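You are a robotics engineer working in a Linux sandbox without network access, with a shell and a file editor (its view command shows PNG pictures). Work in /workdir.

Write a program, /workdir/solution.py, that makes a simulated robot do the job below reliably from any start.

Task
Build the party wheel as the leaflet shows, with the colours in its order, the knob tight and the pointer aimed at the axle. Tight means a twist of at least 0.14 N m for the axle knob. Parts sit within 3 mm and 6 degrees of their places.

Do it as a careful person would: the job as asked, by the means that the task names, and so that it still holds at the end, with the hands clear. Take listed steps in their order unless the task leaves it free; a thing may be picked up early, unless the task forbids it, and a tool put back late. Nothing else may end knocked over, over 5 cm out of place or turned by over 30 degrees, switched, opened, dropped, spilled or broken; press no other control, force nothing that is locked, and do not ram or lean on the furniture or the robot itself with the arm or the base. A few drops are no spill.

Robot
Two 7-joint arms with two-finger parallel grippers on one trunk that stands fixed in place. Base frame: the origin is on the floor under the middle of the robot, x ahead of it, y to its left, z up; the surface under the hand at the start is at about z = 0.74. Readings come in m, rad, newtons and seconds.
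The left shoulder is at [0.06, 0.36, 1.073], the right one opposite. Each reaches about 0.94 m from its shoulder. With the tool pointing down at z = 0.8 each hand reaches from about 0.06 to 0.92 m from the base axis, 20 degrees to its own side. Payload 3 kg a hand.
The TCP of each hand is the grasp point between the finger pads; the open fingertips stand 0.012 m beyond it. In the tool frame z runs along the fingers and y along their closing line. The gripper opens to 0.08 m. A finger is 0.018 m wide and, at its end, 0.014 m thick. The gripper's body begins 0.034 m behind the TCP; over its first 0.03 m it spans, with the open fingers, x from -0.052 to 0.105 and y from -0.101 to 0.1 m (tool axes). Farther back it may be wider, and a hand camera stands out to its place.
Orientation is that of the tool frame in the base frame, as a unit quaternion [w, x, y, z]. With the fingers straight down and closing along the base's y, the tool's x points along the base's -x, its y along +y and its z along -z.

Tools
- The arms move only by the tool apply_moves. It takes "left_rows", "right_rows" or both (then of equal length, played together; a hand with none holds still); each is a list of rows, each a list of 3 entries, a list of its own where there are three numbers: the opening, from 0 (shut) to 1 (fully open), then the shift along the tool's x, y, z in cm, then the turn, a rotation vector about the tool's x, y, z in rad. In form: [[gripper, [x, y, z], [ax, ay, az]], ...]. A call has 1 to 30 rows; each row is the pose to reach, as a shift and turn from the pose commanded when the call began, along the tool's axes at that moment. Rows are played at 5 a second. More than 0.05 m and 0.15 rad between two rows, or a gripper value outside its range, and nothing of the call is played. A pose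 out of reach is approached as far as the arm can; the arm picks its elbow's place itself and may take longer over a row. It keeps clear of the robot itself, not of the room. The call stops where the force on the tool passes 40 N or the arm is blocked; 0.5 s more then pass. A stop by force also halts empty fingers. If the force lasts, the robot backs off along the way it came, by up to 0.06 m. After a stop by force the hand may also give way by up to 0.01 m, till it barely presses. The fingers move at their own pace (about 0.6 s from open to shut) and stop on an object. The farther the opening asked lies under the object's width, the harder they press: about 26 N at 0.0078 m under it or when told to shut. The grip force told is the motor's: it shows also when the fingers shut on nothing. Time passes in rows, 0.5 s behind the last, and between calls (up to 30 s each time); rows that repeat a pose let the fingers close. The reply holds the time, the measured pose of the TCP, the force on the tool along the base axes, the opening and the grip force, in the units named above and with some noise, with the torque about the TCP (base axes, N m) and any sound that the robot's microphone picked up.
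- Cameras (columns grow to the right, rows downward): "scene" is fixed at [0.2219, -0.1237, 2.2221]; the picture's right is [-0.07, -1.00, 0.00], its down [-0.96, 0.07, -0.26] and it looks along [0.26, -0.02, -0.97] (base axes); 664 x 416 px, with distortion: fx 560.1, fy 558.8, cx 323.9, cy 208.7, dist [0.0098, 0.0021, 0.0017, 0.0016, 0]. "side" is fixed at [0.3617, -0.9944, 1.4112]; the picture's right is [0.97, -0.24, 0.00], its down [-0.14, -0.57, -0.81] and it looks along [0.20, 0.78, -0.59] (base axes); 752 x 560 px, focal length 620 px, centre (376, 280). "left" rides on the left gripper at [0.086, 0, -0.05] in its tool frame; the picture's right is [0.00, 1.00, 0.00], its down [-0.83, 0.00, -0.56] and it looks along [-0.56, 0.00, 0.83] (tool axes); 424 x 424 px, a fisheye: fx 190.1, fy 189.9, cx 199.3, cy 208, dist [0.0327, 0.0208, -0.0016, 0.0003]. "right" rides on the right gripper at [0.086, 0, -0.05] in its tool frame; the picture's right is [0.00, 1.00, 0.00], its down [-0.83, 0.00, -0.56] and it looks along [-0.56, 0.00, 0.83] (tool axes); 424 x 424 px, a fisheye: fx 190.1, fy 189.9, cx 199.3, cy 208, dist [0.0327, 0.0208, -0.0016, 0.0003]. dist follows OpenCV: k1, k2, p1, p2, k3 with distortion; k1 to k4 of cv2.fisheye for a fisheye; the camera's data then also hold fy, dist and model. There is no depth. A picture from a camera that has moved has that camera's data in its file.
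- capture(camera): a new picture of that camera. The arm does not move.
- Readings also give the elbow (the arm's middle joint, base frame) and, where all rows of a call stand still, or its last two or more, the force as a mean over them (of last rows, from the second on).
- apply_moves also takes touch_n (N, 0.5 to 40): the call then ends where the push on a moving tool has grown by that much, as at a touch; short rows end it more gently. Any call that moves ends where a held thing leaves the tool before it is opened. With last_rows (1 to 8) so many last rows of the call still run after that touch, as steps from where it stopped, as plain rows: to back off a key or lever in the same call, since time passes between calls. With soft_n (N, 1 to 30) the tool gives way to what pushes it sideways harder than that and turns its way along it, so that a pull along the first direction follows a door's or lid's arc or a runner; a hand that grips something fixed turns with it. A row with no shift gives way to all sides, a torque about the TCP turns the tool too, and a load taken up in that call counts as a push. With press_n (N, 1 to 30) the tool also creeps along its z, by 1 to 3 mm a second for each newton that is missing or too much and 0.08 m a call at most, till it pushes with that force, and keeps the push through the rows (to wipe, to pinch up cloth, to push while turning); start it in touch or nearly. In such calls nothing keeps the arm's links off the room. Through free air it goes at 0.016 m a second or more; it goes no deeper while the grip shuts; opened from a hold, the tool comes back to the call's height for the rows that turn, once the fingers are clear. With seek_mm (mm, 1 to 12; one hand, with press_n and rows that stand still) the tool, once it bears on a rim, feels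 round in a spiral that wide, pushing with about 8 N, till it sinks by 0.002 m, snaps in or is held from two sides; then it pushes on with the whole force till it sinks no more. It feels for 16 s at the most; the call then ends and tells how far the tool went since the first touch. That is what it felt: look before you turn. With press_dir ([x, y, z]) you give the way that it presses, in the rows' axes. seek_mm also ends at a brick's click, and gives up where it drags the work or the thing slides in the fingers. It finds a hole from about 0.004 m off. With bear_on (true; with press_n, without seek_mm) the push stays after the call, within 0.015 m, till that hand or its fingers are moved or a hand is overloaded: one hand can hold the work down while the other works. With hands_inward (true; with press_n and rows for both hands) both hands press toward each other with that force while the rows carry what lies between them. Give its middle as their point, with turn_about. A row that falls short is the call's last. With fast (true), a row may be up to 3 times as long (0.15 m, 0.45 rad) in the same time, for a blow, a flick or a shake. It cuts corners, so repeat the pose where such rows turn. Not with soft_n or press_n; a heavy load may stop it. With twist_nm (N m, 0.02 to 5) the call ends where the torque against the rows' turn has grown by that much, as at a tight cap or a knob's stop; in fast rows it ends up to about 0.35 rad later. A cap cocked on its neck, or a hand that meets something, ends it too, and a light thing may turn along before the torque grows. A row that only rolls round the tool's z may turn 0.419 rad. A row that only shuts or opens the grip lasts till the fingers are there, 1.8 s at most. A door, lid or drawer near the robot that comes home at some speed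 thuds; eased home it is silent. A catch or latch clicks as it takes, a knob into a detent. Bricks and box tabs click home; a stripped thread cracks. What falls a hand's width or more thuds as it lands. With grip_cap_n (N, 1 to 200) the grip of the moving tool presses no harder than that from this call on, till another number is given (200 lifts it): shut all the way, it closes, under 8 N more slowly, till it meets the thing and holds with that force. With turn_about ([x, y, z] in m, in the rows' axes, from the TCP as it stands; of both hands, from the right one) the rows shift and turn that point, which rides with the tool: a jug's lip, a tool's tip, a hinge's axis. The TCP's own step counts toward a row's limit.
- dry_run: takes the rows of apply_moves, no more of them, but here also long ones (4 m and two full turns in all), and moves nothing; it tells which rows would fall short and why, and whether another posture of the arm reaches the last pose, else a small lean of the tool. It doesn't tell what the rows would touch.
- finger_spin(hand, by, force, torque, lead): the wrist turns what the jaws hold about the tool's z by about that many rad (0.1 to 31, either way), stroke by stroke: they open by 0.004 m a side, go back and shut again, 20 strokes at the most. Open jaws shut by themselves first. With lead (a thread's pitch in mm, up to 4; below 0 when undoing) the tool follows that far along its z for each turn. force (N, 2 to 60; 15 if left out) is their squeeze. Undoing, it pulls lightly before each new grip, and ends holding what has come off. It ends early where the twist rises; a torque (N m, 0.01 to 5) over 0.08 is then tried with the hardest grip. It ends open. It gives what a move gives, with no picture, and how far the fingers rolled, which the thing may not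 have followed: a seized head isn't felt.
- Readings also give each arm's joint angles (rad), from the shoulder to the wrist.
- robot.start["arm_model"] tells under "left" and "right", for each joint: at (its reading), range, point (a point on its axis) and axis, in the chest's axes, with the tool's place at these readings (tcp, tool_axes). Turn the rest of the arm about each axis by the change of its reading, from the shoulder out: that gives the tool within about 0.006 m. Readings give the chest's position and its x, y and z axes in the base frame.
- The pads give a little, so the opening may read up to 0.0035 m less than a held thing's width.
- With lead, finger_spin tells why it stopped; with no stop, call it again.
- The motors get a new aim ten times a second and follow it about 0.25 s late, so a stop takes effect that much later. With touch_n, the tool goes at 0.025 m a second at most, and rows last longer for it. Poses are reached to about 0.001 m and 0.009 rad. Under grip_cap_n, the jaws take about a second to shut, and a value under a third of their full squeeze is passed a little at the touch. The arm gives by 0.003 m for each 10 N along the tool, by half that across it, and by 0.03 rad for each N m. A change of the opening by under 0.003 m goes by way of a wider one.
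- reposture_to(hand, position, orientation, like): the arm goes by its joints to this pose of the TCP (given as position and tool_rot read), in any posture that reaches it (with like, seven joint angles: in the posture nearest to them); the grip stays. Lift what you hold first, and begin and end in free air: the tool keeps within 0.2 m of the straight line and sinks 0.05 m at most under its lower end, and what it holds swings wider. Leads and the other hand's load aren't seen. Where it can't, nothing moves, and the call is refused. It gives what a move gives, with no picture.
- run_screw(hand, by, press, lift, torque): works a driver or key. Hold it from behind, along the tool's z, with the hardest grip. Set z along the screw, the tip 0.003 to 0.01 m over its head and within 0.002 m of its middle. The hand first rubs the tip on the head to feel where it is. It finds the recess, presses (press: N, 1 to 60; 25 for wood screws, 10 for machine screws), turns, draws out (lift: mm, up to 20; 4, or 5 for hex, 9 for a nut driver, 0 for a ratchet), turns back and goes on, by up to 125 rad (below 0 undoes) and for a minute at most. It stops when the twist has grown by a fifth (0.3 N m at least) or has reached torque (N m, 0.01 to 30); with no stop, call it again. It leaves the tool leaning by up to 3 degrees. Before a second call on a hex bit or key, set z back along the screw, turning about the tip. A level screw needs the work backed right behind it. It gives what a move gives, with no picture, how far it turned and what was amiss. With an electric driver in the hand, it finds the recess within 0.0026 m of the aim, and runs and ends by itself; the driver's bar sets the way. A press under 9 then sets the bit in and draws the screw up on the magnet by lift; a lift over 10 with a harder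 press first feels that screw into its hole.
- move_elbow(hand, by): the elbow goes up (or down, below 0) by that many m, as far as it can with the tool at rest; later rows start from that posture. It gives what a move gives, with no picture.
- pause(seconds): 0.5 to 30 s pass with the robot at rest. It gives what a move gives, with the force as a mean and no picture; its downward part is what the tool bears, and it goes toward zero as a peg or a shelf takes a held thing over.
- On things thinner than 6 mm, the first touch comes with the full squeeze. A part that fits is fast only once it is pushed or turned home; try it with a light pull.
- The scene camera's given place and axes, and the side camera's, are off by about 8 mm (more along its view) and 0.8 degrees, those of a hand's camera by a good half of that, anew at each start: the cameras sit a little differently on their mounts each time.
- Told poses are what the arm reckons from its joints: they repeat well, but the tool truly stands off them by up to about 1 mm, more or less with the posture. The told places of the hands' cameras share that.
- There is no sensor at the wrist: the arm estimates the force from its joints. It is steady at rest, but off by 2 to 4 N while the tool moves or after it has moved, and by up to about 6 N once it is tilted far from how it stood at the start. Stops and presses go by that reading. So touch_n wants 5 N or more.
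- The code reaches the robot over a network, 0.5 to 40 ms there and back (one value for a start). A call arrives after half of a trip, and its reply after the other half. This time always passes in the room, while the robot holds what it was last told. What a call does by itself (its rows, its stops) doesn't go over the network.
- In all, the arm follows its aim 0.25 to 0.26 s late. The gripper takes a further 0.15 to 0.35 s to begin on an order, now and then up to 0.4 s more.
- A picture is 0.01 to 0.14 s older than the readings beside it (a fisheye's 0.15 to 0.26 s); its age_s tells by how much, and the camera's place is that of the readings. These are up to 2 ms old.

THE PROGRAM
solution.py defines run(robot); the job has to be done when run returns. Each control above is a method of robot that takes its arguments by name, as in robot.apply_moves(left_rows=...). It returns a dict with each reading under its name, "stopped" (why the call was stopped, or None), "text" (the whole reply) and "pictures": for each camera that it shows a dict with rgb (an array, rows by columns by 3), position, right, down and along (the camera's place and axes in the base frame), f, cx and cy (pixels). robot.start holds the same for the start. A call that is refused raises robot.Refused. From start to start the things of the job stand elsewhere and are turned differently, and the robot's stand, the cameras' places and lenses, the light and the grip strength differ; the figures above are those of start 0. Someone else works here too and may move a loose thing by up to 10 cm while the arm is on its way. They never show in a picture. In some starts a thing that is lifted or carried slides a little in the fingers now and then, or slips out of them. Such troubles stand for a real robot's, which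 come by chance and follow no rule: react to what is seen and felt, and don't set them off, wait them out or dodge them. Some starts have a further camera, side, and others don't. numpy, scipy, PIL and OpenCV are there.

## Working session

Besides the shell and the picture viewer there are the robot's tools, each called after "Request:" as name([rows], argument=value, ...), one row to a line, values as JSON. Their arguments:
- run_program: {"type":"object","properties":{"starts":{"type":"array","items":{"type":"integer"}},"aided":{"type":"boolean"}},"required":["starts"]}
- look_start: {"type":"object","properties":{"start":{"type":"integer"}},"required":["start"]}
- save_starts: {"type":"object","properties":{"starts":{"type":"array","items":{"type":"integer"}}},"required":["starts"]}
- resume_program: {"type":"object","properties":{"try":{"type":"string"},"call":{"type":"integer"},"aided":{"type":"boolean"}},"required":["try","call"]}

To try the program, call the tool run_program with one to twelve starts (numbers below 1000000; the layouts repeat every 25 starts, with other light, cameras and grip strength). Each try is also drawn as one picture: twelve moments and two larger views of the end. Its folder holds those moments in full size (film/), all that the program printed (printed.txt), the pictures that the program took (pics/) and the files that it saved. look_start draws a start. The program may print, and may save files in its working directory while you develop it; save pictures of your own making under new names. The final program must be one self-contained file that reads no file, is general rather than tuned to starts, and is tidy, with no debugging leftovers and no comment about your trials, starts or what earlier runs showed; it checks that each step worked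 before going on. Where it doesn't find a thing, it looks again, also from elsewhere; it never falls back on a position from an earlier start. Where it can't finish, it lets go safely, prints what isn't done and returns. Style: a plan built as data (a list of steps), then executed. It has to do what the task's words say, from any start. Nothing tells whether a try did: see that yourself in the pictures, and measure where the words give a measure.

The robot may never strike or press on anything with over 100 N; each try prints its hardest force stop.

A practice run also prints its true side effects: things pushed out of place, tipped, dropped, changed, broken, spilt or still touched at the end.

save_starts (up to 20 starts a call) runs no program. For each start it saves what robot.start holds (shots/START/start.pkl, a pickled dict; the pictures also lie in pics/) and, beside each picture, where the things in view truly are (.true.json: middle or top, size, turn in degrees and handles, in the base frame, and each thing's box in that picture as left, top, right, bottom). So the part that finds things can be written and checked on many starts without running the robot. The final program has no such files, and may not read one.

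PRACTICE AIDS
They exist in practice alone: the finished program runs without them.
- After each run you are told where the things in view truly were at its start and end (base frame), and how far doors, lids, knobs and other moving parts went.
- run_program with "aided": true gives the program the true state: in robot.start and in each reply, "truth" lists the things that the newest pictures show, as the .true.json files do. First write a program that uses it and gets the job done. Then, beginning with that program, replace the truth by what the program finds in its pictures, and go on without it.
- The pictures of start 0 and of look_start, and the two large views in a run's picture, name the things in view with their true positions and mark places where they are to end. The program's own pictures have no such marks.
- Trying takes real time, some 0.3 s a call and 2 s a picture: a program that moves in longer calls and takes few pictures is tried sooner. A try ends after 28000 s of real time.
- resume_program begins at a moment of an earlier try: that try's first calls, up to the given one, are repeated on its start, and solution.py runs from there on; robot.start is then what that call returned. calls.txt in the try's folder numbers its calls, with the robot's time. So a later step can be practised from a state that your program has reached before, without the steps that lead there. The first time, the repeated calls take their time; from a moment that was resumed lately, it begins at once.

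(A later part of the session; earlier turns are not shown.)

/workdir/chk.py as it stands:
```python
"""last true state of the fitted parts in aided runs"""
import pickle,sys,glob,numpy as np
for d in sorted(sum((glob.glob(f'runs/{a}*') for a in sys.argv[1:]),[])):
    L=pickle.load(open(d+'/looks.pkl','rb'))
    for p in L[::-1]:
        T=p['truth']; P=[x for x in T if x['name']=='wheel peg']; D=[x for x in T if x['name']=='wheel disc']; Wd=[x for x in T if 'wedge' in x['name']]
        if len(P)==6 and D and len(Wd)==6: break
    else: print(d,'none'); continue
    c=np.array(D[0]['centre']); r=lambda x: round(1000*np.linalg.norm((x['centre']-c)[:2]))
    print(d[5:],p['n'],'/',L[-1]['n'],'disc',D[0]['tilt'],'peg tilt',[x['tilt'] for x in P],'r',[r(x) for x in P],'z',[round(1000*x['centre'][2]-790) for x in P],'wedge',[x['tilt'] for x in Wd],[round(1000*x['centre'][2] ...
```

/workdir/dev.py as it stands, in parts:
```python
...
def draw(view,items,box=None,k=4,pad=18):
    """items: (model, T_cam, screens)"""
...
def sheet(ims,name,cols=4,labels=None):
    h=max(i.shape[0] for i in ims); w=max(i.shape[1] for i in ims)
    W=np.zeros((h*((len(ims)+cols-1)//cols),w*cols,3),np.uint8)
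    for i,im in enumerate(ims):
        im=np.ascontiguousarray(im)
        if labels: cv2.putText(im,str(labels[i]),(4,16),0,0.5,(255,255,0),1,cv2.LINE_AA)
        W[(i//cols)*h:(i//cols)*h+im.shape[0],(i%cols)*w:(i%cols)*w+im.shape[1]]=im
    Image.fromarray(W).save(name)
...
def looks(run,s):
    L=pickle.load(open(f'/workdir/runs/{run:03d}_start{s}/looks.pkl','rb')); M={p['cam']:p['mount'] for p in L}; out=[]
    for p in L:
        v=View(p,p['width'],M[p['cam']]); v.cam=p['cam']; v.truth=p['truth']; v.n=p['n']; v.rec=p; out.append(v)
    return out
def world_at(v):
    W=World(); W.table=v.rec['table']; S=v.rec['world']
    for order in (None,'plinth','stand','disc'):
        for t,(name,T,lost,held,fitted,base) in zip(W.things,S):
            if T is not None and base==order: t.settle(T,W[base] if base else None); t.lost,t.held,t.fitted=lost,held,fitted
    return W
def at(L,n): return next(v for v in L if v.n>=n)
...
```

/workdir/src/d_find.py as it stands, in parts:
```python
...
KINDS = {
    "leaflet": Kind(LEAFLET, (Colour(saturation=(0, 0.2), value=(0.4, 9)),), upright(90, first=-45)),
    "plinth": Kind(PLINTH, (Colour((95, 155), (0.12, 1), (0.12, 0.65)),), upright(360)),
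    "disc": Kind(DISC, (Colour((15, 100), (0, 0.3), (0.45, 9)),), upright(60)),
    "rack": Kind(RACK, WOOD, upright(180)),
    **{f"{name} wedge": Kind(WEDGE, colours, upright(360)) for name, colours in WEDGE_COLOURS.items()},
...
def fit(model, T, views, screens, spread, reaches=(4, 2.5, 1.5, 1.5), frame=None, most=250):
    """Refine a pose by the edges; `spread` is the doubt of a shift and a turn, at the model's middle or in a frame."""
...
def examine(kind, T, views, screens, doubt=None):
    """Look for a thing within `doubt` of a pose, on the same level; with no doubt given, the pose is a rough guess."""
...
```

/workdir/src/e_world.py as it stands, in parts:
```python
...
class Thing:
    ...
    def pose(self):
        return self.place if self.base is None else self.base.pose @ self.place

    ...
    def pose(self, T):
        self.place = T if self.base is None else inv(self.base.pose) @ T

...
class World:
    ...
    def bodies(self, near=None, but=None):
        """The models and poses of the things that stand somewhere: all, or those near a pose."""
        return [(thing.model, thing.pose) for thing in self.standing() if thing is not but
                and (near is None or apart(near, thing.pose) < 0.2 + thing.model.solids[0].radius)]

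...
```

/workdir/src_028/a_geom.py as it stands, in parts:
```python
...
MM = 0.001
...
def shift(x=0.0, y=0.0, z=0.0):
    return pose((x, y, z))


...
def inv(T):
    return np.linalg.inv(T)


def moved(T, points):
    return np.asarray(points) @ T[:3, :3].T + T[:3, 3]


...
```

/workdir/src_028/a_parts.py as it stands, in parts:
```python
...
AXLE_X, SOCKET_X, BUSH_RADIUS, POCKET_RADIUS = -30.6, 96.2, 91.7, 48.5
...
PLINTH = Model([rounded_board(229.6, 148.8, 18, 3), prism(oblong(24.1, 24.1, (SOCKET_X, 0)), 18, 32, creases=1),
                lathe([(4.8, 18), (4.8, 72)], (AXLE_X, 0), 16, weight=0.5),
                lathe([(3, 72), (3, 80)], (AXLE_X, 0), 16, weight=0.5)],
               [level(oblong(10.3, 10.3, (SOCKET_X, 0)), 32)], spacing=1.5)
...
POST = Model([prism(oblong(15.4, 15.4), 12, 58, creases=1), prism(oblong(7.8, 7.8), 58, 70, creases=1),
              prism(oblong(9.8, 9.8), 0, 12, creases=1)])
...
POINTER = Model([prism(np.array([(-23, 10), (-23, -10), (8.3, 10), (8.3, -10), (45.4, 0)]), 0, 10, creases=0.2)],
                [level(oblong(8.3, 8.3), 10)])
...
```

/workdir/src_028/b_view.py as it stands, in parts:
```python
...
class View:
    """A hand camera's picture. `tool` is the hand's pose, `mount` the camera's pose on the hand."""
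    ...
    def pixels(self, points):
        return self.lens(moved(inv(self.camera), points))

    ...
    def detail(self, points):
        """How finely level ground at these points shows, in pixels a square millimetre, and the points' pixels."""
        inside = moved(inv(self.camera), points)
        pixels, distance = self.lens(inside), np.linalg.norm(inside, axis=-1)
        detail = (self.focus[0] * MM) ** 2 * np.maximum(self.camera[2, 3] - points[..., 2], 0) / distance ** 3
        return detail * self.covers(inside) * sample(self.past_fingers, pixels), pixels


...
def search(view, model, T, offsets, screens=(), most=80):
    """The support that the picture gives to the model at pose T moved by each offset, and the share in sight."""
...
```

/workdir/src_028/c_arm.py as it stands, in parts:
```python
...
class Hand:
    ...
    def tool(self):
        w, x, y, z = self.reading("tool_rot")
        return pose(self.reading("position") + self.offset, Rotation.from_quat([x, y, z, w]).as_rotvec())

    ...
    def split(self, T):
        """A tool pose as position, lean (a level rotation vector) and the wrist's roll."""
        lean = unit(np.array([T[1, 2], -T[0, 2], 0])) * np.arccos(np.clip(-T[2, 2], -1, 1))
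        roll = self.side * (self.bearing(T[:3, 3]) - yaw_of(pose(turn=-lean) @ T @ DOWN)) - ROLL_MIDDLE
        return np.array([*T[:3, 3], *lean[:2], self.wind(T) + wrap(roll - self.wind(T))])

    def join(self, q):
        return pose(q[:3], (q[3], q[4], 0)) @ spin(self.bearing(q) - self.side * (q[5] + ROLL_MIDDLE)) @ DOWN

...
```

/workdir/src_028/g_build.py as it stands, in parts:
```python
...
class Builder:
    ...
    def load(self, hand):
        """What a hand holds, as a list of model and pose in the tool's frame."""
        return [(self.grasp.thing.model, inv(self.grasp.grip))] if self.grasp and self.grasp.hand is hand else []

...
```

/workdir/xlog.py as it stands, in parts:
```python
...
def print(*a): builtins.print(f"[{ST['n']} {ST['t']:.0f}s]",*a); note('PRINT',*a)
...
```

```bash
cd /workdir && cat lg.sh && W=230 ./lg.sh 28 219 345 404; python chk.py 028
```

```text
#!/bin/bash
# lg.sh run start from to [pattern]
f=$(ls -d runs/0$1_start$2)/detail.txt
awk -v a=$3 -v b=$4 '{n=substr($1,2)+0} n>=a && n<=b' $f | grep -E "${5:-.}" | sed "s/, 'press_dir[^}]*//; s/ q \[[^]]*\]//; s/; the commanded pose.*//; s/  */ /g; s/the force on the tool changed by as much as was asked/TOUCH/; s/the [a-z]* tool went since the first touch/went/; s/stopped in row/row/; s/ ([a-z]* hand)//; s/plinth s-1.00 [^;]*; //" | cut -c1-${W:-170}
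[345 753s] r 10 {'touch_n': 6} [ 358.8 -176.5 82.9] F [ 0.3 -1.2 0. ] w 15.5 row 3: TOUCH
[346 754s] r 9 {'touch_n': 6} [ 358.8 -176.5 82.9] F [0.2 0. 1.3] w 15.5 row 2: TOUCH
[347 758s] r 2 {'press_n': 6, 'seek_mm': 3} [ 359.4 -178.2 68.9] F [-1.5 0.2 1.6] w 15.5 went: [0.0008, -0.0016, -0.014] | row 2: it sank and bears again, or is held from two sides
[348 759s] r 2 {'touch_n': 6} [ 359.5 -178.1 68.9] F [-1.1 0.6 0. ] w 15.5 row 2: TOUCH
[349 760s] r 2 {'touch_n': 6} [ 359.5 -178. 68.9] F [-0.5 0. -0.2] w 15.5 row 2: TOUCH
[350 760s] hold post C [ 0.6 -0. 0.1] [-0. 1.3 0.1] vs 1
[350 760s] insert True
[351 762s] r 1 [ 359.7 -178. 68.5] F [-0.4 0.4 0.2] w 29.2 
[352 764s] r 4 [ 359.9 -177.8 118.6] F [-0.8 -0.3 -0.2] w 29.2 
[353 764s] look right disc s-1.00 d1.4/-0.1 err[-0.1 -1.6 0. ] tilt 0
[353 764s] SITS post True 0.57/0.9 0.57/0.9 
[354 764s] CHOOSE fit_in pointer right at [ 858.6 -414.1 0. ] lean -15 roll 30 cost 1.2 slack 0.037 to [ 359.7 -177.7]
[355 768s] r 16 [ 858.3 -414.2 64.8] F [ 0.6 0.8 -0.4] w 34.4 
[356 768s] look right pointer s0.66 d0.6/-0.8 
[357 770s] r 2 [ 859.4 -413.4 51.3] F [-0.9 0.2 0.5] w 34.4 
[358 772s] r 7 {'touch_n': 10} [ 859.8 -413.7 17.1] F [0.1 0.3 1.1] w 34.4 
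[359 773s] r 1 [ 859.6 -413.8 16.9] F [0. 0.3 0.4] w 19.2 
[360 773s] hold pointer J [-0.8 -0.2 -0.2] [0.1 0.3 0.4] vs 0
[361 775s] r 4 [ 859.4 -413.7 66.5] F [ 0.4 -0.1 -0.4] w 19.2 
[362 780s] r 19 [ 609. -296.7 159.4] F [ 1.3 0.4 -0.3] w 19.2 
[363 784s] r 18 [ 360.3 -177.6 118.9] F [-1. 1.4 0.6] w 19.2 
[364 784s] look right disc s-1.00 d0.0/0.0 err[-0.1 -1.6 0. ] tilt 0
[364 784s] hold pointer C [0.1 0.2 0. ] [-0. 0.1 -0.1] vs 0
[365 786s] r 3 {'touch_n': 8} [ 360.5 -177.7 108.4] F [-0.9 1.1 2.1] w 19.2 
[366 786s] look right disc s-1.00 d0.0/0.0 err[-0.1 -1.6 0. ] tilt 0
[366 786s] hold pointer C [0.1 0.1 0. ] [-0. -0.2 -0.1] vs 0
[367 788s] r 2 [ 360. -177.9 107.3] F [-1. 0.4 -0.1] w 19.2 
[368 789s] r 9 {'touch_n': 6} [ 360.1 -177.7 104.5] F [-0.5 0.7 2.8] w 19.2 row 4: TOUCH
[369 790s] r 8 {'touch_n': 6} [ 360.6 -177.4 104.4] F [-1. -0.2 2.2] w 19.2 row 3: TOUCH
[370 807s] r 2 {'press_n': 6, 'seek_mm': 3} [ 360.7 -179.5 104.3] F [-0.7 1.2 6.7] w 19.2 went: [-0.0001, -0.0026, 0.0]
[371 808s] r 8 {'touch_n': 6} [ 360.8 -179.7 104.4] F [0.1 0.8 2.6] w 19.2 row 3: TOUCH
[372 810s] r 8 {'touch_n': 6} [ 360.9 -179.8 104.5] F [0.3 1.2 1.5] w 19.2 row 3: TOUCH
[372 810s] insert False
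[373 811s] r 5 [ 360.1 -179.5 136.6] F [ 0.2 0.5 -0.9] w 19.2 
[374 811s] look right 
[374 811s] hold pointer K [-0.2 0. -0.1] [0. 0.5 0.1] vs 1
[375 813s] r 2 [ 360.2 -178.4 120. ] F [-0.6 0.9 2. ] w 19.2 
[376 813s] look right disc s-1.00 d0.0/0.0 err[-0.1 -1.6 0. ] tilt 0
[376 813s] hold pointer C [0.1 0. 0. ] [-0. -0.1 -0.1] vs 0
[377 816s] r 3 {'touch_n': 8} [ 360.3 -177.2 107.7] F [-0.6 0.2 0.6] w 19.2 
[378 816s] look right disc s-1.00 d0.0/0.0 err[-0.1 -1.6 0. ] tilt 0
[378 816s] hold pointer C [0.1 0. 0. ] [-0. -0.3 -0.1] vs 1
[379 818s] r 2 [ 360.2 -177.4 108.3] F [-0.3 0.4 0.5] w 19.2 
[380 819s] r 2 [ 359.3 -177.4 107.3] F [-0.1 0.8 0.6] w 19.2 
[381 820s] r 2 [ 359.4 -177.4 107.2] F [-0.7 1.1 0.7] w 19.2 
[382 821s] r 9 {'touch_n': 6} [ 360.4 -177.3 104.8] F [-0.5 0.1 0. ] w 19.2 row 4: TOUCH
[383 822s] r 8 {'touch_n': 6} [ 360.5 -177.6 104.7] F [-0.8 0.9 1. ] w 19.2 row 3: TOUCH
[384 839s] r 2 {'press_n': 6, 'seek_mm': 3} [ 362.9 -177.4 104.7] F [-1.2 0.2 6.4] w 19.2 went: [0.002, 0.0001, 0.0001]
[385 840s] r 8 {'touch_n': 6} [ 363.5 -177.5 104.9] F [-0.7 1.1 2. ] w 19.2 row 3: TOUCH
[386 842s] r 8 {'touch_n': 6} [ 363.3 -178. 104.9] F [-0.8 1. 1.2] w 19.2 row 3: TOUCH
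[386 842s] insert False
[387 843s] r 5 [ 362.8 -177.9 136.8] F [-1.1 0.6 -0.9] w 19.2 
[388 843s] look right 
[388 843s] hold pointer K [-0.2 0. -0.1] [0. 0.4 0.1] vs 0
[388 843s] PRINT pointer onto the post: the pointer does not go in
[389 846s] r 4 [ 364.4 -177.4 186.8] F [-1. 1.5 -0.2] w 19.2 
[390 851s] r 21 [ 539.8 -380.4 66.4] F [-0.7 0.7 -0.8] w 19.2 
[391 851s] look right 
[391 851s] hold pointer C [ 0.2 -0.1 -0. ] [0. 0.5 0.1] vs 1
[392 853s] r 2 [ 540.3 -379.9 31.6] F [-1.1 1.7 0.3] w 19.2 
[393 856s] r 9 {'touch_n': 5} [ 539.9 -379.7 16.9] F [-0.8 0.6 1. ] w 19.2 row 9: TOUCH
[394 857s] r 1 [ 540. -379.7 16.9] F [-0.5 0. 0. ] w 34.0 
[395 858s] r 4 [ 539.9 -380.7 66.9] F [-0.6 0.4 -0.3] w 34.0 
[396 858s] CHOOSE fit_in pointer right at [ 540. -380. 0.] lean 0 roll -88 cost 0.7 slack 0.311 to [ 359.1 -176.3]
[397 864s] r 26 [ 539.6 -379.2 64.6] F [-0.5 0.7 -0.3] w 34.0 
[398 864s] look right pointer s0.58 d1.0/0.3 
[399 865s] r 2 [ 540.3 -381.8 49.4] F [-1.3 0.6 0.9] w 34.0 
[400 867s] r 7 {'touch_n': 10} [ 541.1 -380.4 14.7] F [-0.8 0.4 2. ] w 34.0 
[401 868s] r 1 [ 541.1 -380.4 14.6] F [-0.5 0.6 1.7] w 18.9 
[402 868s] hold pointer J [ 0.1 0.1 -0.8] [-0. 0.3 0. ] vs 0
[403 868s] PRINT Traceback (most recent call last):
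[403 868s] PRINT cpu 114
028_start215 382 / 382 disc 0 peg tilt [0, 0, 0, 0, 0, 0] r [93, 92, 92, 92, 92, 92] z [3, 3, 3, 3, 3, 3] wedge [0, 0, 0, 0, 0, 0] [8, 8, 8, 8, 8, 8]
028_start216 398 / 398 disc 0 peg tilt [0, 0, 0, 0, 0, 0] r [92, 92, 91, 92, 93, 92] z [3, 3, 3, 3, 3, 3] wedge [0, 0, 0, 0, 0, 0] [8, 8, 8, 8, 8, 8]
028_start217 422 / 422 disc 0 peg tilt [0, 0, 0, 0, 0, 0] r [93, 93, 91, 92, 91, 92] z [3, 3, 3, 3, 3, 3] wedge [0, 0, 0, 0, 0, 0] [8, 8, 8, 8, 8, 8]
028_start219 402 / 402 disc 0 peg tilt [0, 0, 0, 0, 0, 0] r [92, 91, 92, 92, 92, 92] z [3, 3, 3, 3, 3, 3] wedge [0, 0, 0, 0, 0, 0] [8, 8, 8, 8, 8, 8]
028_start220 388 / 388 disc 0 peg tilt [0, 0, 0, 0, 0, 0] r [92, 92, 92, 92, 92, 92] z [3, 3, 3, 3, 3, 3] wedge [0, 0, 0, 0, 0, 0] [8, 8, 8, 8, 8, 8]
028_start222 388 / 388 disc 0 peg tilt [0, 0, 0, 0, 0, 0] r [92, 92, 93, 91, 91, 91] z [3, 3, 3, 3, 3, 3] wedge [0, 0, 0, 0, 0, 0] [8, 8, 8, 8, 8, 8]
```

View /workdir/runs/028_start219/film.png

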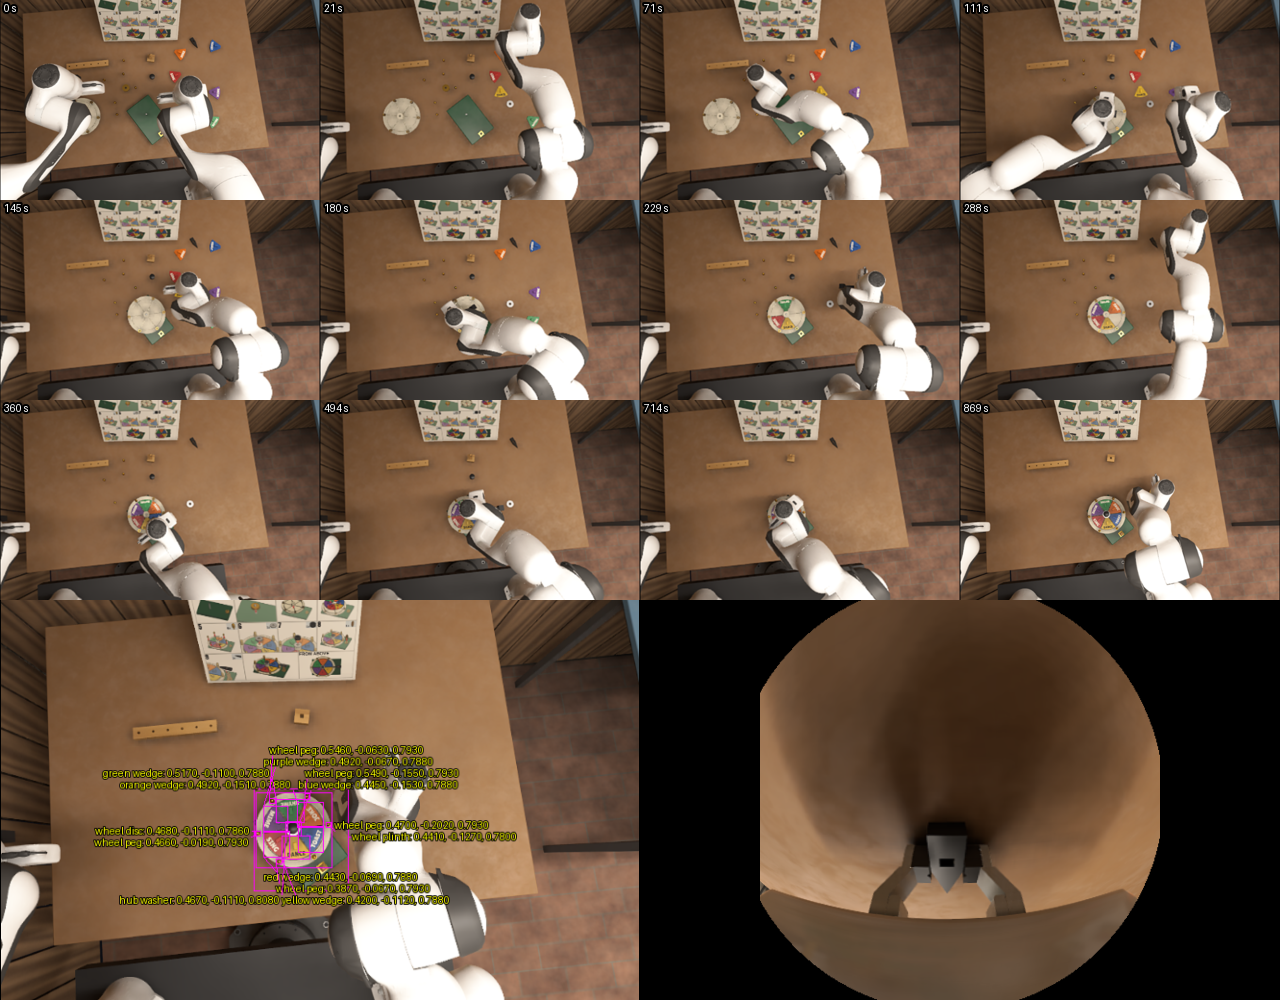

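```bash
cd /workdir && cat q15.py; cat > q25.py <<'E'
from dev import *
import sys
L=looks(int(sys.argv[1]),int(sys.argv[2])); ims=[];lab=[]
for n in map(int,sys.argv[3:]):
    v=at(L,n); W=world_at(v); C=inv(v.camera); post=W['post']
    P=W['plinth'].pose@shift(SOCKET_X*MM,0,.018)
    items=[(POST,C@(post.pose if post.fitted else P),()),(PLINTH,C@W['plinth'].pose,())]
    h=v.rec['held']
    if h: items.append((KINDS[h[0]].model,C@v.tool@inv(h[2]),()))
    c=v.pixels(moved(P,np.array([[0,0,.05]])))[0]
    box=(c[0]-60,c[1]-60,120)
    ims+=[draw(v,items,box=box,k=450),draw(v,[(POST,C@shift(1,1,1),())],box=box,k=450)]; lab+=[n,n]
sheet(ims,'v/a.png',4,lab)
E
OMP_NUM_THREADS=1 python q25.py 28 219 353 364 366 374 378 388
```

```text
"""close-ups of a named thing: run:start:n:name[:size]"""
from dev import *
import sys
ims=[];lab=[];LL={}
for a in sys.argv[1:]:
    p=a.split(':'); run,s,n=map(int,p[:3]); L=LL.setdefault((run,s),None) or looks(run,s); LL[run,s]=L; v=at(L,n); W=world_at(v); C=inv(v.camera)
    t=W[p[3]]; size=int(p[4]) if len(p)>4 else 110; c=v.pixels(centre_of(t.model,t.pose)); box=(c[0]-size/2,c[1]-size/2,size)
    im=draw(v,[(t.model,C@t.pose,())],box=box,k=400); raw=draw(v,[(t.model,shift(z=-9),())],box=box,k=400)
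    ims+=[raw,im]; lab+=[a,'']
sheet(ims,'v/a.png',4,lab)
```

View /workdir/v/a.png

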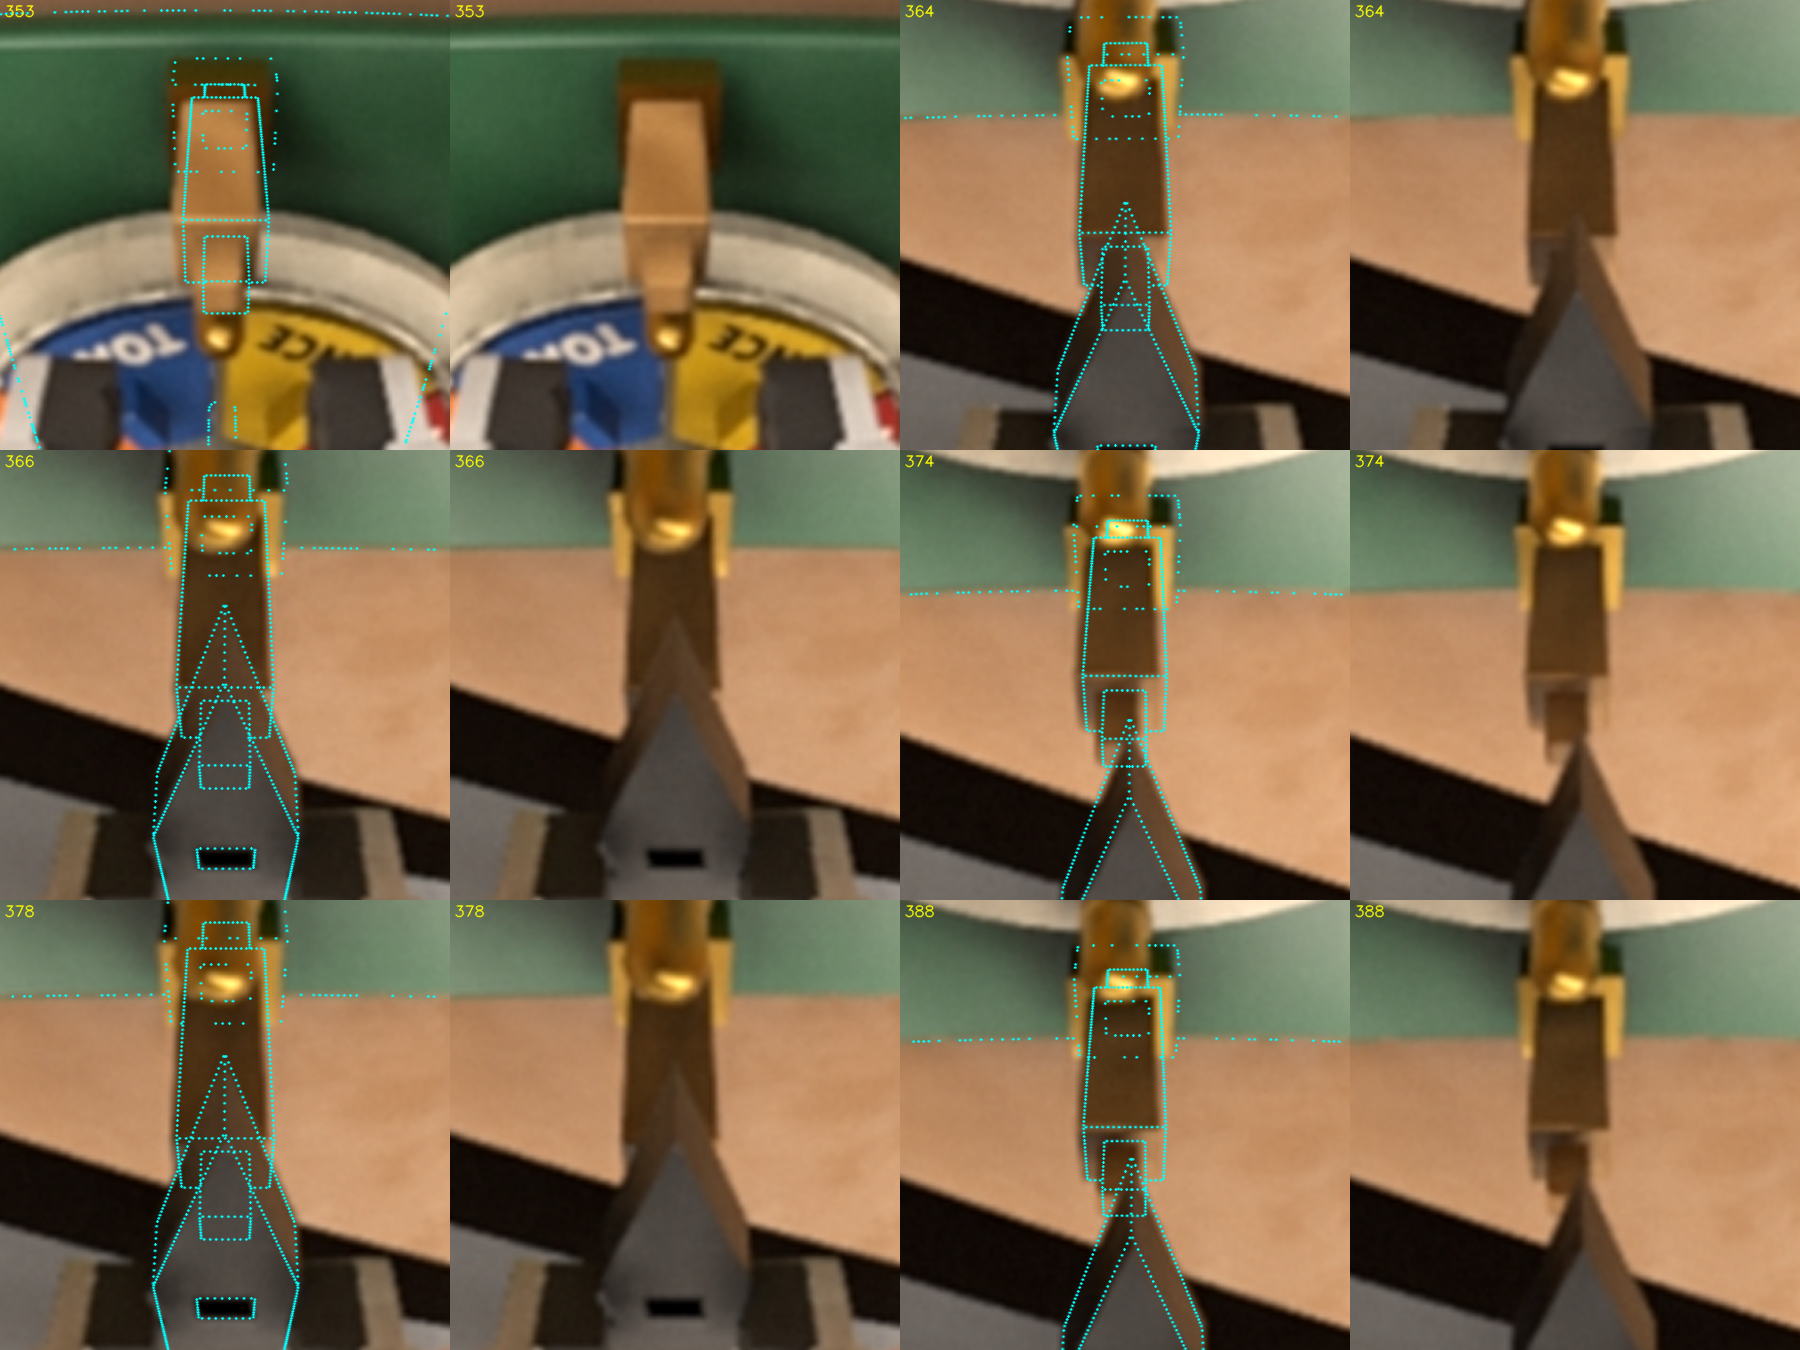

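```bash
cd /workdir && cat > q26.py <<'E'
import glob,re
for f in sorted(glob.glob('runs/02[2-8]_start*/detail.txt')):
    L=open(f).read().split('\n'); cur=None; out={'post':[],'pointer':[]}
    for l in L:
        m=re.search(r'CHOOSE fit_in (\w+)',l)
        if m:
            cur=m.group(1)
            if cur in out: out[cur].append('|'+' '.join(re.search(r'(lean \S+)',l).groups()))
        if cur in out:
            if 'seek_mm' in l:
                w=re.search(r'first touch: (\[[^]]*\])',l); out[cur].append('seek'+(str([round(1000*x,1) for x in eval(w.group(1))]) if w else '?'))
            if 'insert' in l: out[cur].append(l.split()[-1])
            m=re.search(r'look \w+ .*disc s\S+ d(\S+?)/',l)
            if m and cur=='pointer': out[cur].append('d'+m.group(1))
    if out['post'] or out['pointer']: print(f[5:17],'POST',' '.join(out['post']),' POINTER',' '.join(out['pointer']))
E
python q26.py; cat src/c_arm.py
```

```text
022_start153 POST |lean 0 True  POINTER |lean 25 d0.4 d0.1 True d0.3 |lean 0 d2.1 d0.7 d0.5 |lean 15
022_start159 POST |lean 15 True  POINTER |lean 0 d1.2 d0.3 True d0.2
022_start168 POST |lean 0 seek[-1.2, -1.9, -13.7] True  POINTER |lean 0 d0.0 d0.3 True d0.4
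022_start171 POST |lean 0 True  POINTER |lean 0 d1.7 d0.5 True d0.0
022_start173 POST |lean 0 True  POINTER |lean 0 d0.2 d0.3 seek[-0.2, -2.1, -0.1] False d0.4 d0.6 True d0.5
025_start153 POST   POINTER |lean 25
026_start153 POST   POINTER |lean 25 d0.1 d0.4 True d0.2
027_start202 POST |lean 0 True  POINTER |lean 15 d0.0 d0.0 seek[0.1, -2.0, -0.2] False d0.0 d0.0 True d0.0
027_start204 POST |lean 0 True  POINTER |lean 0 d0.2 d0.4 True d0.7
027_start206 POST |lean 0 True  POINTER |lean 0 |lean 0 d1.5 d0.2 True d0.4
027_start207 POST |lean 0 True  POINTER |lean 0 d0.1 d0.2 True d0.2
027_start211 POST |lean 0 seek[-0.6, 0.0, -12.8] True  POINTER |lean 0 d0.1 d0.1 True d0.1
028_start215 POST |lean 15 True  POINTER |lean 0 d0.5 d0.2 True d0.3
028_start216 POST |lean 0 True  POINTER |lean 0 d0.9 d1.2 seek[1.9, -0.8, 0.1] True d0.8
028_start217 POST |lean 0 seek[-1.9, -2.2, -13.7] True  POINTER |lean 0 |lean 0 |lean 0 d0.2 d0.4 True d0.3
028_start219 POST |lean 0 seek[0.8, -1.6, -14.0] True  POINTER |lean -15 d0.0 d0.0 seek[-0.1, -2.6, 0.0] False d0.0 d0.0 seek[2.0, 0.1, 0.1] False |lean 0
028_start220 POST |lean 0 True  POINTER |lean -15 d0.0 d0.0 seek[2.1, -0.5, -0.1] False d0.0 d0.0 True d0.0
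028_start222 POST |lean 0 seek[-0.2, 0.2, -13.0] True  POINTER |lean 0 d0.2 d0.4 True d0.7


# ---------------------------------------------------------------- the arms

DOWN = np.diag([-1.0, 1.0, -1.0, 1.0])
FULL_WIDTH = 0.08
ARM_LENGTH, WRIST_OFFSET, WRIST_TO_TOOL = 0.7194, 0.088, 0.207
ROLL_MIDDLE, ROLL_REACH = 0.785, 2.7
PICTURE_AGE = 0.35


class Trouble(Exception):
    """A step did not go as it should."""


class DeadEnd(Trouble):
    """A trouble that another try would not mend."""


class Hand:
    """One arm with its gripper and its camera."""

    def __init__(self, robot, readings, name):
        self.robot, self.readings, self.name = robot, readings, name
        self.side = 1 if name == "left" else -1
        self.shoulder = np.asarray(robot.start["chest position"]) + robot.start["arm_model"][name]["point"][0]
        self.mount = NOMINAL_MOUNT
        self.offset = np.zeros(3)
        self.opening = FULL_WIDTH

    def reading(self, what):
        return np.asarray(self.readings[f"{self.name}_{what}"], float)

    @property
    def width(self):
        return float(self.reading("width"))

    @property
    def tool(self):
        w, x, y, z = self.reading("tool_rot")
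        return pose(self.reading("position") + self.offset, Rotation.from_quat([x, y, z, w]).as_rotvec())

    def call(self, control, **arguments):
        try:
            reply = getattr(self.robot, control)(**arguments)
        except self.robot.Refused as refusal:
            raise Trouble(f"{control} was refused: {refusal}") from refusal
        self.readings.update(reply)
        return reply

    def look(self):
        time.sleep(PICTURE_AGE)
        picture = self.call("capture", camera=self.name)["pictures"][self.name]
        view = View(picture, self.width, self.mount)
        self.offset = view.tool[:3, 3] - self.reading("position")
        return view

    def bearing(self, position):
        return np.arctan2(position[1] - self.shoulder[1], position[0] - self.shoulder[0])

    def split(self, T):
        """A tool pose as position, lean (a level rotation vector) and the wrist's roll."""
        lean = unit(np.array([T[1, 2], -T[0, 2], 0])) * np.arccos(np.clip(-T[2, 2], -1, 1))
        roll = self.side * (self.bearing(T[:3, 3]) - yaw_of(pose(turn=-lean) @ T @ DOWN)) - ROLL_MIDDLE
        return np.array([*T[:3, 3], *lean[:2], self.wind(T) + wrap(roll - self.wind(T))])

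    def join(self, q):
        return pose(q[:3], (q[3], q[4], 0)) @ spin(self.bearing(q) - self.side * (q[5] + ROLL_MIDDLE)) @ DOWN

    def to_shoulder(self, T):
        """The way from the wrist to the shoulder, in the tool's axes."""
        return (self.shoulder - T[:3, 3]) @ T[:3, :3] + WRIST_TO_TOOL * UP

    def slack(self, T):
        """How much farther the arm could stretch in this pose; negative where it can't get there."""
        x, y, z = self.to_shoulder(T)
        return ARM_LENGTH - float(np.hypot(z, np.hypot(x, y) - WRIST_OFFSET))

    def wind(self, T):
        """About how far the last joint is turned from the middle of its range in this pose."""
        x, y, _ = self.to_shoulder(T)
        return -wrap(self.side * np.arctan2(y, x) + ROLL_MIDDLE)

    def body(self, T):
        """The palm and the wrist, whose bulk lies toward the shoulder."""
        x, y, _ = self.to_shoulder(T)
        return [(PALM, T), (WRIST, T @ spin(np.arctan2(y, x)))]

    @staticmethod
    def fingers(T, opening):
        return [(FINGER_BULK, T @ F) for F in finger_poses(opening)]

    def route(self, stations, stride=0.045, swing=0.14):
        """Poses a row apart that lead through the stations, without winding up the wrist."""
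        here, poses = self.split(self.tool), []
        for station in stations:
            there = self.split(station)
            line = here + (there - here) * np.linspace(0, 1, 21)[:, None]
            yaws = np.array([self.bearing(q) - self.side * q[5] for q in line])
            turn = np.linalg.norm(there[3:5] - here[3:5]) + 20 * np.abs(np.diff(yaws)).max()
            count = int(max(np.linalg.norm(there[:3] - here[:3]) / stride, turn / swing)) + 1
            poses += [self.join(here + (there - here) * (k + 1) / count) for k in range(count)]
            here = there
        return poses

    def rows(self, poses):
        """Poses as rows from where the tool stands; the turns run on past half a circle."""
        rows, last = [], np.zeros(3)
        for step in inv(self.tool) @ np.array(poses):
            turn = turn_of(step)
            last = min(turn, turn - 2 * np.pi * unit(turn), key=lambda t: np.linalg.norm(t - last))
            rows.append([self.opening / FULL_WIDTH, (100 * step[:3, 3]).tolist(), last.tolist()])
        return {f"{self.name}_rows": rows}

    def reaches(self, *stations):
        return "fall short" not in self.call("dry_run", **self.rows(self.route(stations, 0.3, 1.0)[-30:]))["text"]

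    def play(self, poses, **options):
        """Play the poses as rows; returns why the arm stopped early, or None."""
        for part in np.array_split(np.array(poses), -(-len(poses) // 30)):
            stopped = self.call("apply_moves", **self.rows(part), **options)["stopped"]
            if stopped:
                return stopped
        return None

    def move(self, *stations, stride=0.045):
        poses = self.route(stations, stride)
        stopped = self.play(poses + poses[-1:])
        if stopped:
            raise Trouble(f"the {self.name} arm stopped: {stopped}")
        miss = inv(self.tool) @ poses[-1]
        if np.linalg.norm(miss[:3, 3]) > 0.012 or np.linalg.norm(turn_of(miss)) > 0.08:
            raise Trouble(f"the {self.name} arm fell short")

    def aim(self, goal):
        """Go to a near pose as exactly as the arm can."""
        for _ in range(3):
            self.move(goal, stride=0.02)
            if apart(self.tool, goal) < 0.35 * MM:
                break

    def feel(self, goal, force, stride=0.002):
        """Move slowly until the goal or a touch that comes again. Returns how far above the goal the tool then is."""
        short = np.inf
        for _ in range(4):
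            stopped = self.play(self.route([goal], stride), touch_n=force)
            before, short = short, self.tool[2, 3] - goal[2, 3]
            if not stopped or short < 2.5 * MM or before - short < MM:
                break
        return short

    def grip(self, opening):
        self.opening = opening
        self.play([self.tool])
```

```bash
cd /workdir && cat > q27.py <<'E'
from dev import *
import re,sys
for f in sorted(glob.glob('runs/02[2-8]_start*/detail.txt')):
    run,s=int(f[5:8]),int(f[14:17]); T=open(f).read().split('\n'); cur=None; ev=[]; lk=[]; seek=False
    for l in T:
        m=re.search(r'CHOOSE fit_in (\w+)',l)
        if m: cur=m.group(1)
        if cur!='pointer': continue
        n=int(l[1:].split()[0]) if l.startswith('[') else 0
        if 'hold pointer C' in l and not seek: lk.append(n)
        if 'seek_mm' in l: seek=True
        if 'insert' in l: ev.append((lk[-2:],('seek ' if seek else '')+l.split()[-1])); lk=[]; seek=False
    if not ev or run<23: continue
    P=pickle.load(open(f.replace('detail.txt','looks.pkl'),'rb')); M={p['cam']:p['mount'] for p in P}
    for ns,res in ev:
        out=[]
        i=max(k for k,p in enumerate(P) if p['n']==ns[-1])
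        vv=View(P[i+1],P[i+1]['width'],M[P[i+1]['cam']]); vv.rec=P[i+1]; W=world_at(vv); post=W['post']; F=W['plinth'].pose[:3,:3]
        for n in ns:
            p=next(p for p in P if p['n']==n); v=View(p,p['width'],M[p['cam']]); h=p['held']
            scr=[(POINTER,v.tool@inv(h[2]))]+W.bodies(post.pose,post)
            r=examine(post.kind,post.pose,[v],scr,3*MM)
            top=lambda T: moved(T,np.array([0,0,.07]))
            S,_=fit(POST,r.pose,[v],scr,(.5*MM,.5*MM,0,.02,.02,0.02),(2.5,1.5,1.5),frame=r.pose@shift(z=.012))
            out.append('s%.2f/%.2f %s %s'%(r.score,r.sight,(1000*(top(r.pose)-top(post.pose))@F)[:2].round(1),(1000*(top(S)-top(post.pose))@F)[:2].round(1)))
        print(run,s,ns,res.ljust(11),' | '.join(out),flush=True)
E
OMP_NUM_THREADS=1 python q27.py
```

```text
26 153 [379, 381] True        s0.10/0.11 [-0.6  2.7] [-0.6  2.6] | s0.15/0.17 [-1.4  2.3] [-1.5  1.8]
27 202 [358, 360] seek False  s0.68/0.51 [1.  0.6] [1. 1.] | s0.48/0.32 [1.  0.7] [0.9 1. ]
27 202 [372, 374] True        s-0.00/0.00 [-1.2 -2.8] [-1.2 -2.8] | s-0.00/0.00 [-1.1 -3. ] [-1.1 -3. ]
27 204 [371, 373] True        s0.29/0.22 [-0.4  0.8] [-0.4  0.9] | s0.07/0.33 [0.9 2.7] [0.9 2.5]
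27 206 [391, 393] True        s0.31/0.23 [1.7 0.3] [1.7 0.5] | s0.44/0.31 [2.6 0.4] [2.7 0.3]
27 207 [386, 388] True        s0.37/0.23 [1.3 0.8] [1.7 0.8] | s0.50/0.32 [ 2.8 -0.1] [ 3.  -0.1]
27 211 [403, 405] True        s0.43/0.27 [1.6 0.6] [1.8 0.7] | s0.47/0.28 [0.5 0.4] [0.6 0.6]
28 215 [374, 376] True        s0.48/0.34 [2.5 1. ] [2.6 0.8] | s0.40/0.28 [2.9 1. ] [3.2 0.9]
28 216 [383, 385] seek True   s0.31/0.52 [0.6 0.2] [0.6 0.2] | s0.36/0.39 [1.2 0.1] [1.  0.1]
28 217 [411, 413] True        s0.12/0.26 [ 1.7 -0.2] [ 2.1 -0.4] | s0.37/0.22 [ 1.1 -0.6] [ 1.6 -0.7]
28 219 [364, 366] seek False  s0.06/0.61 [ 0.8 -0.7] [ 1.  -0.6] | s0.08/0.51 [ 0.4 -0.4] [ 0.6 -0.3]
28 219 [376, 378] seek False  s0.01/0.65 [ 0.7 -1.1] [ 0.8 -1.1] | s0.01/0.45 [-0.1 -0.9] [ 0.1 -0.8]
28 220 [365, 367] seek False  s0.40/0.65 [ 1.4 -0. ] [0.9 0.1] | s0.50/0.49 [2.  0.3] [2.  0.2]
28 220 [379, 381] True        s0.19/0.23 [ 0.4 -0.8] [ 0.2 -0.2] | s0.36/0.32 [ 2.9 -0.7] [ 2.9 -0.7]
28 222 [377, 379] True        s0.43/0.29 [3.1 1.1] [3.3 0.9] | s0.52/0.28 [ 2.2 -0.7] [ 2.5 -0.9]
```

```bash
cd /workdir && cat > q25.py <<'E'
from dev import *
import sys
ims=[];lab=[]
for a in sys.argv[1:]:
    run,s,n=map(int,a.split(':')); P=pickle.load(open(f'runs/{run:03d}_start{s}/looks.pkl','rb')); M={p['cam']:p['mount'] for p in P}
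    i=next(k for k,p in enumerate(P) if p['n']>=n); p=P[i]; v=View(p,p['width'],M[p['cam']]); v.rec=P[i+1]; W=world_at(v); C=inv(v.camera); post=W['post']
    S=W['plinth'].pose@shift(SOCKET_X*MM,0,.018)
    items=[(POST,C@S,())]
    h=p['held']
    if h: items.append((KINDS[h[0]].model,C@v.tool@inv(h[2]),()))
    c=v.pixels(moved(S,np.array([[0,0,.05]])))[0]
    box=(c[0]-60,c[1]-60,120)
    ims+=[draw(v,[(POST,C@shift(1,1,1),())],box=(0,0,424),k=300),draw(v,items,box=box,k=300),draw(v,[(POST,C@shift(1,1,1),())],box=box,k=300)]; lab+=[a]*3
sheet(ims,'v/a.png',6,lab)
E
OMP_NUM_THREADS=1 python q25.py 28:215:374 28:215:376 28:222:377 28:216:385 27:202:358 27:202:372 28:220:365 28:220:379 28:219:364 28:219:374
```

```text
(no output)
```

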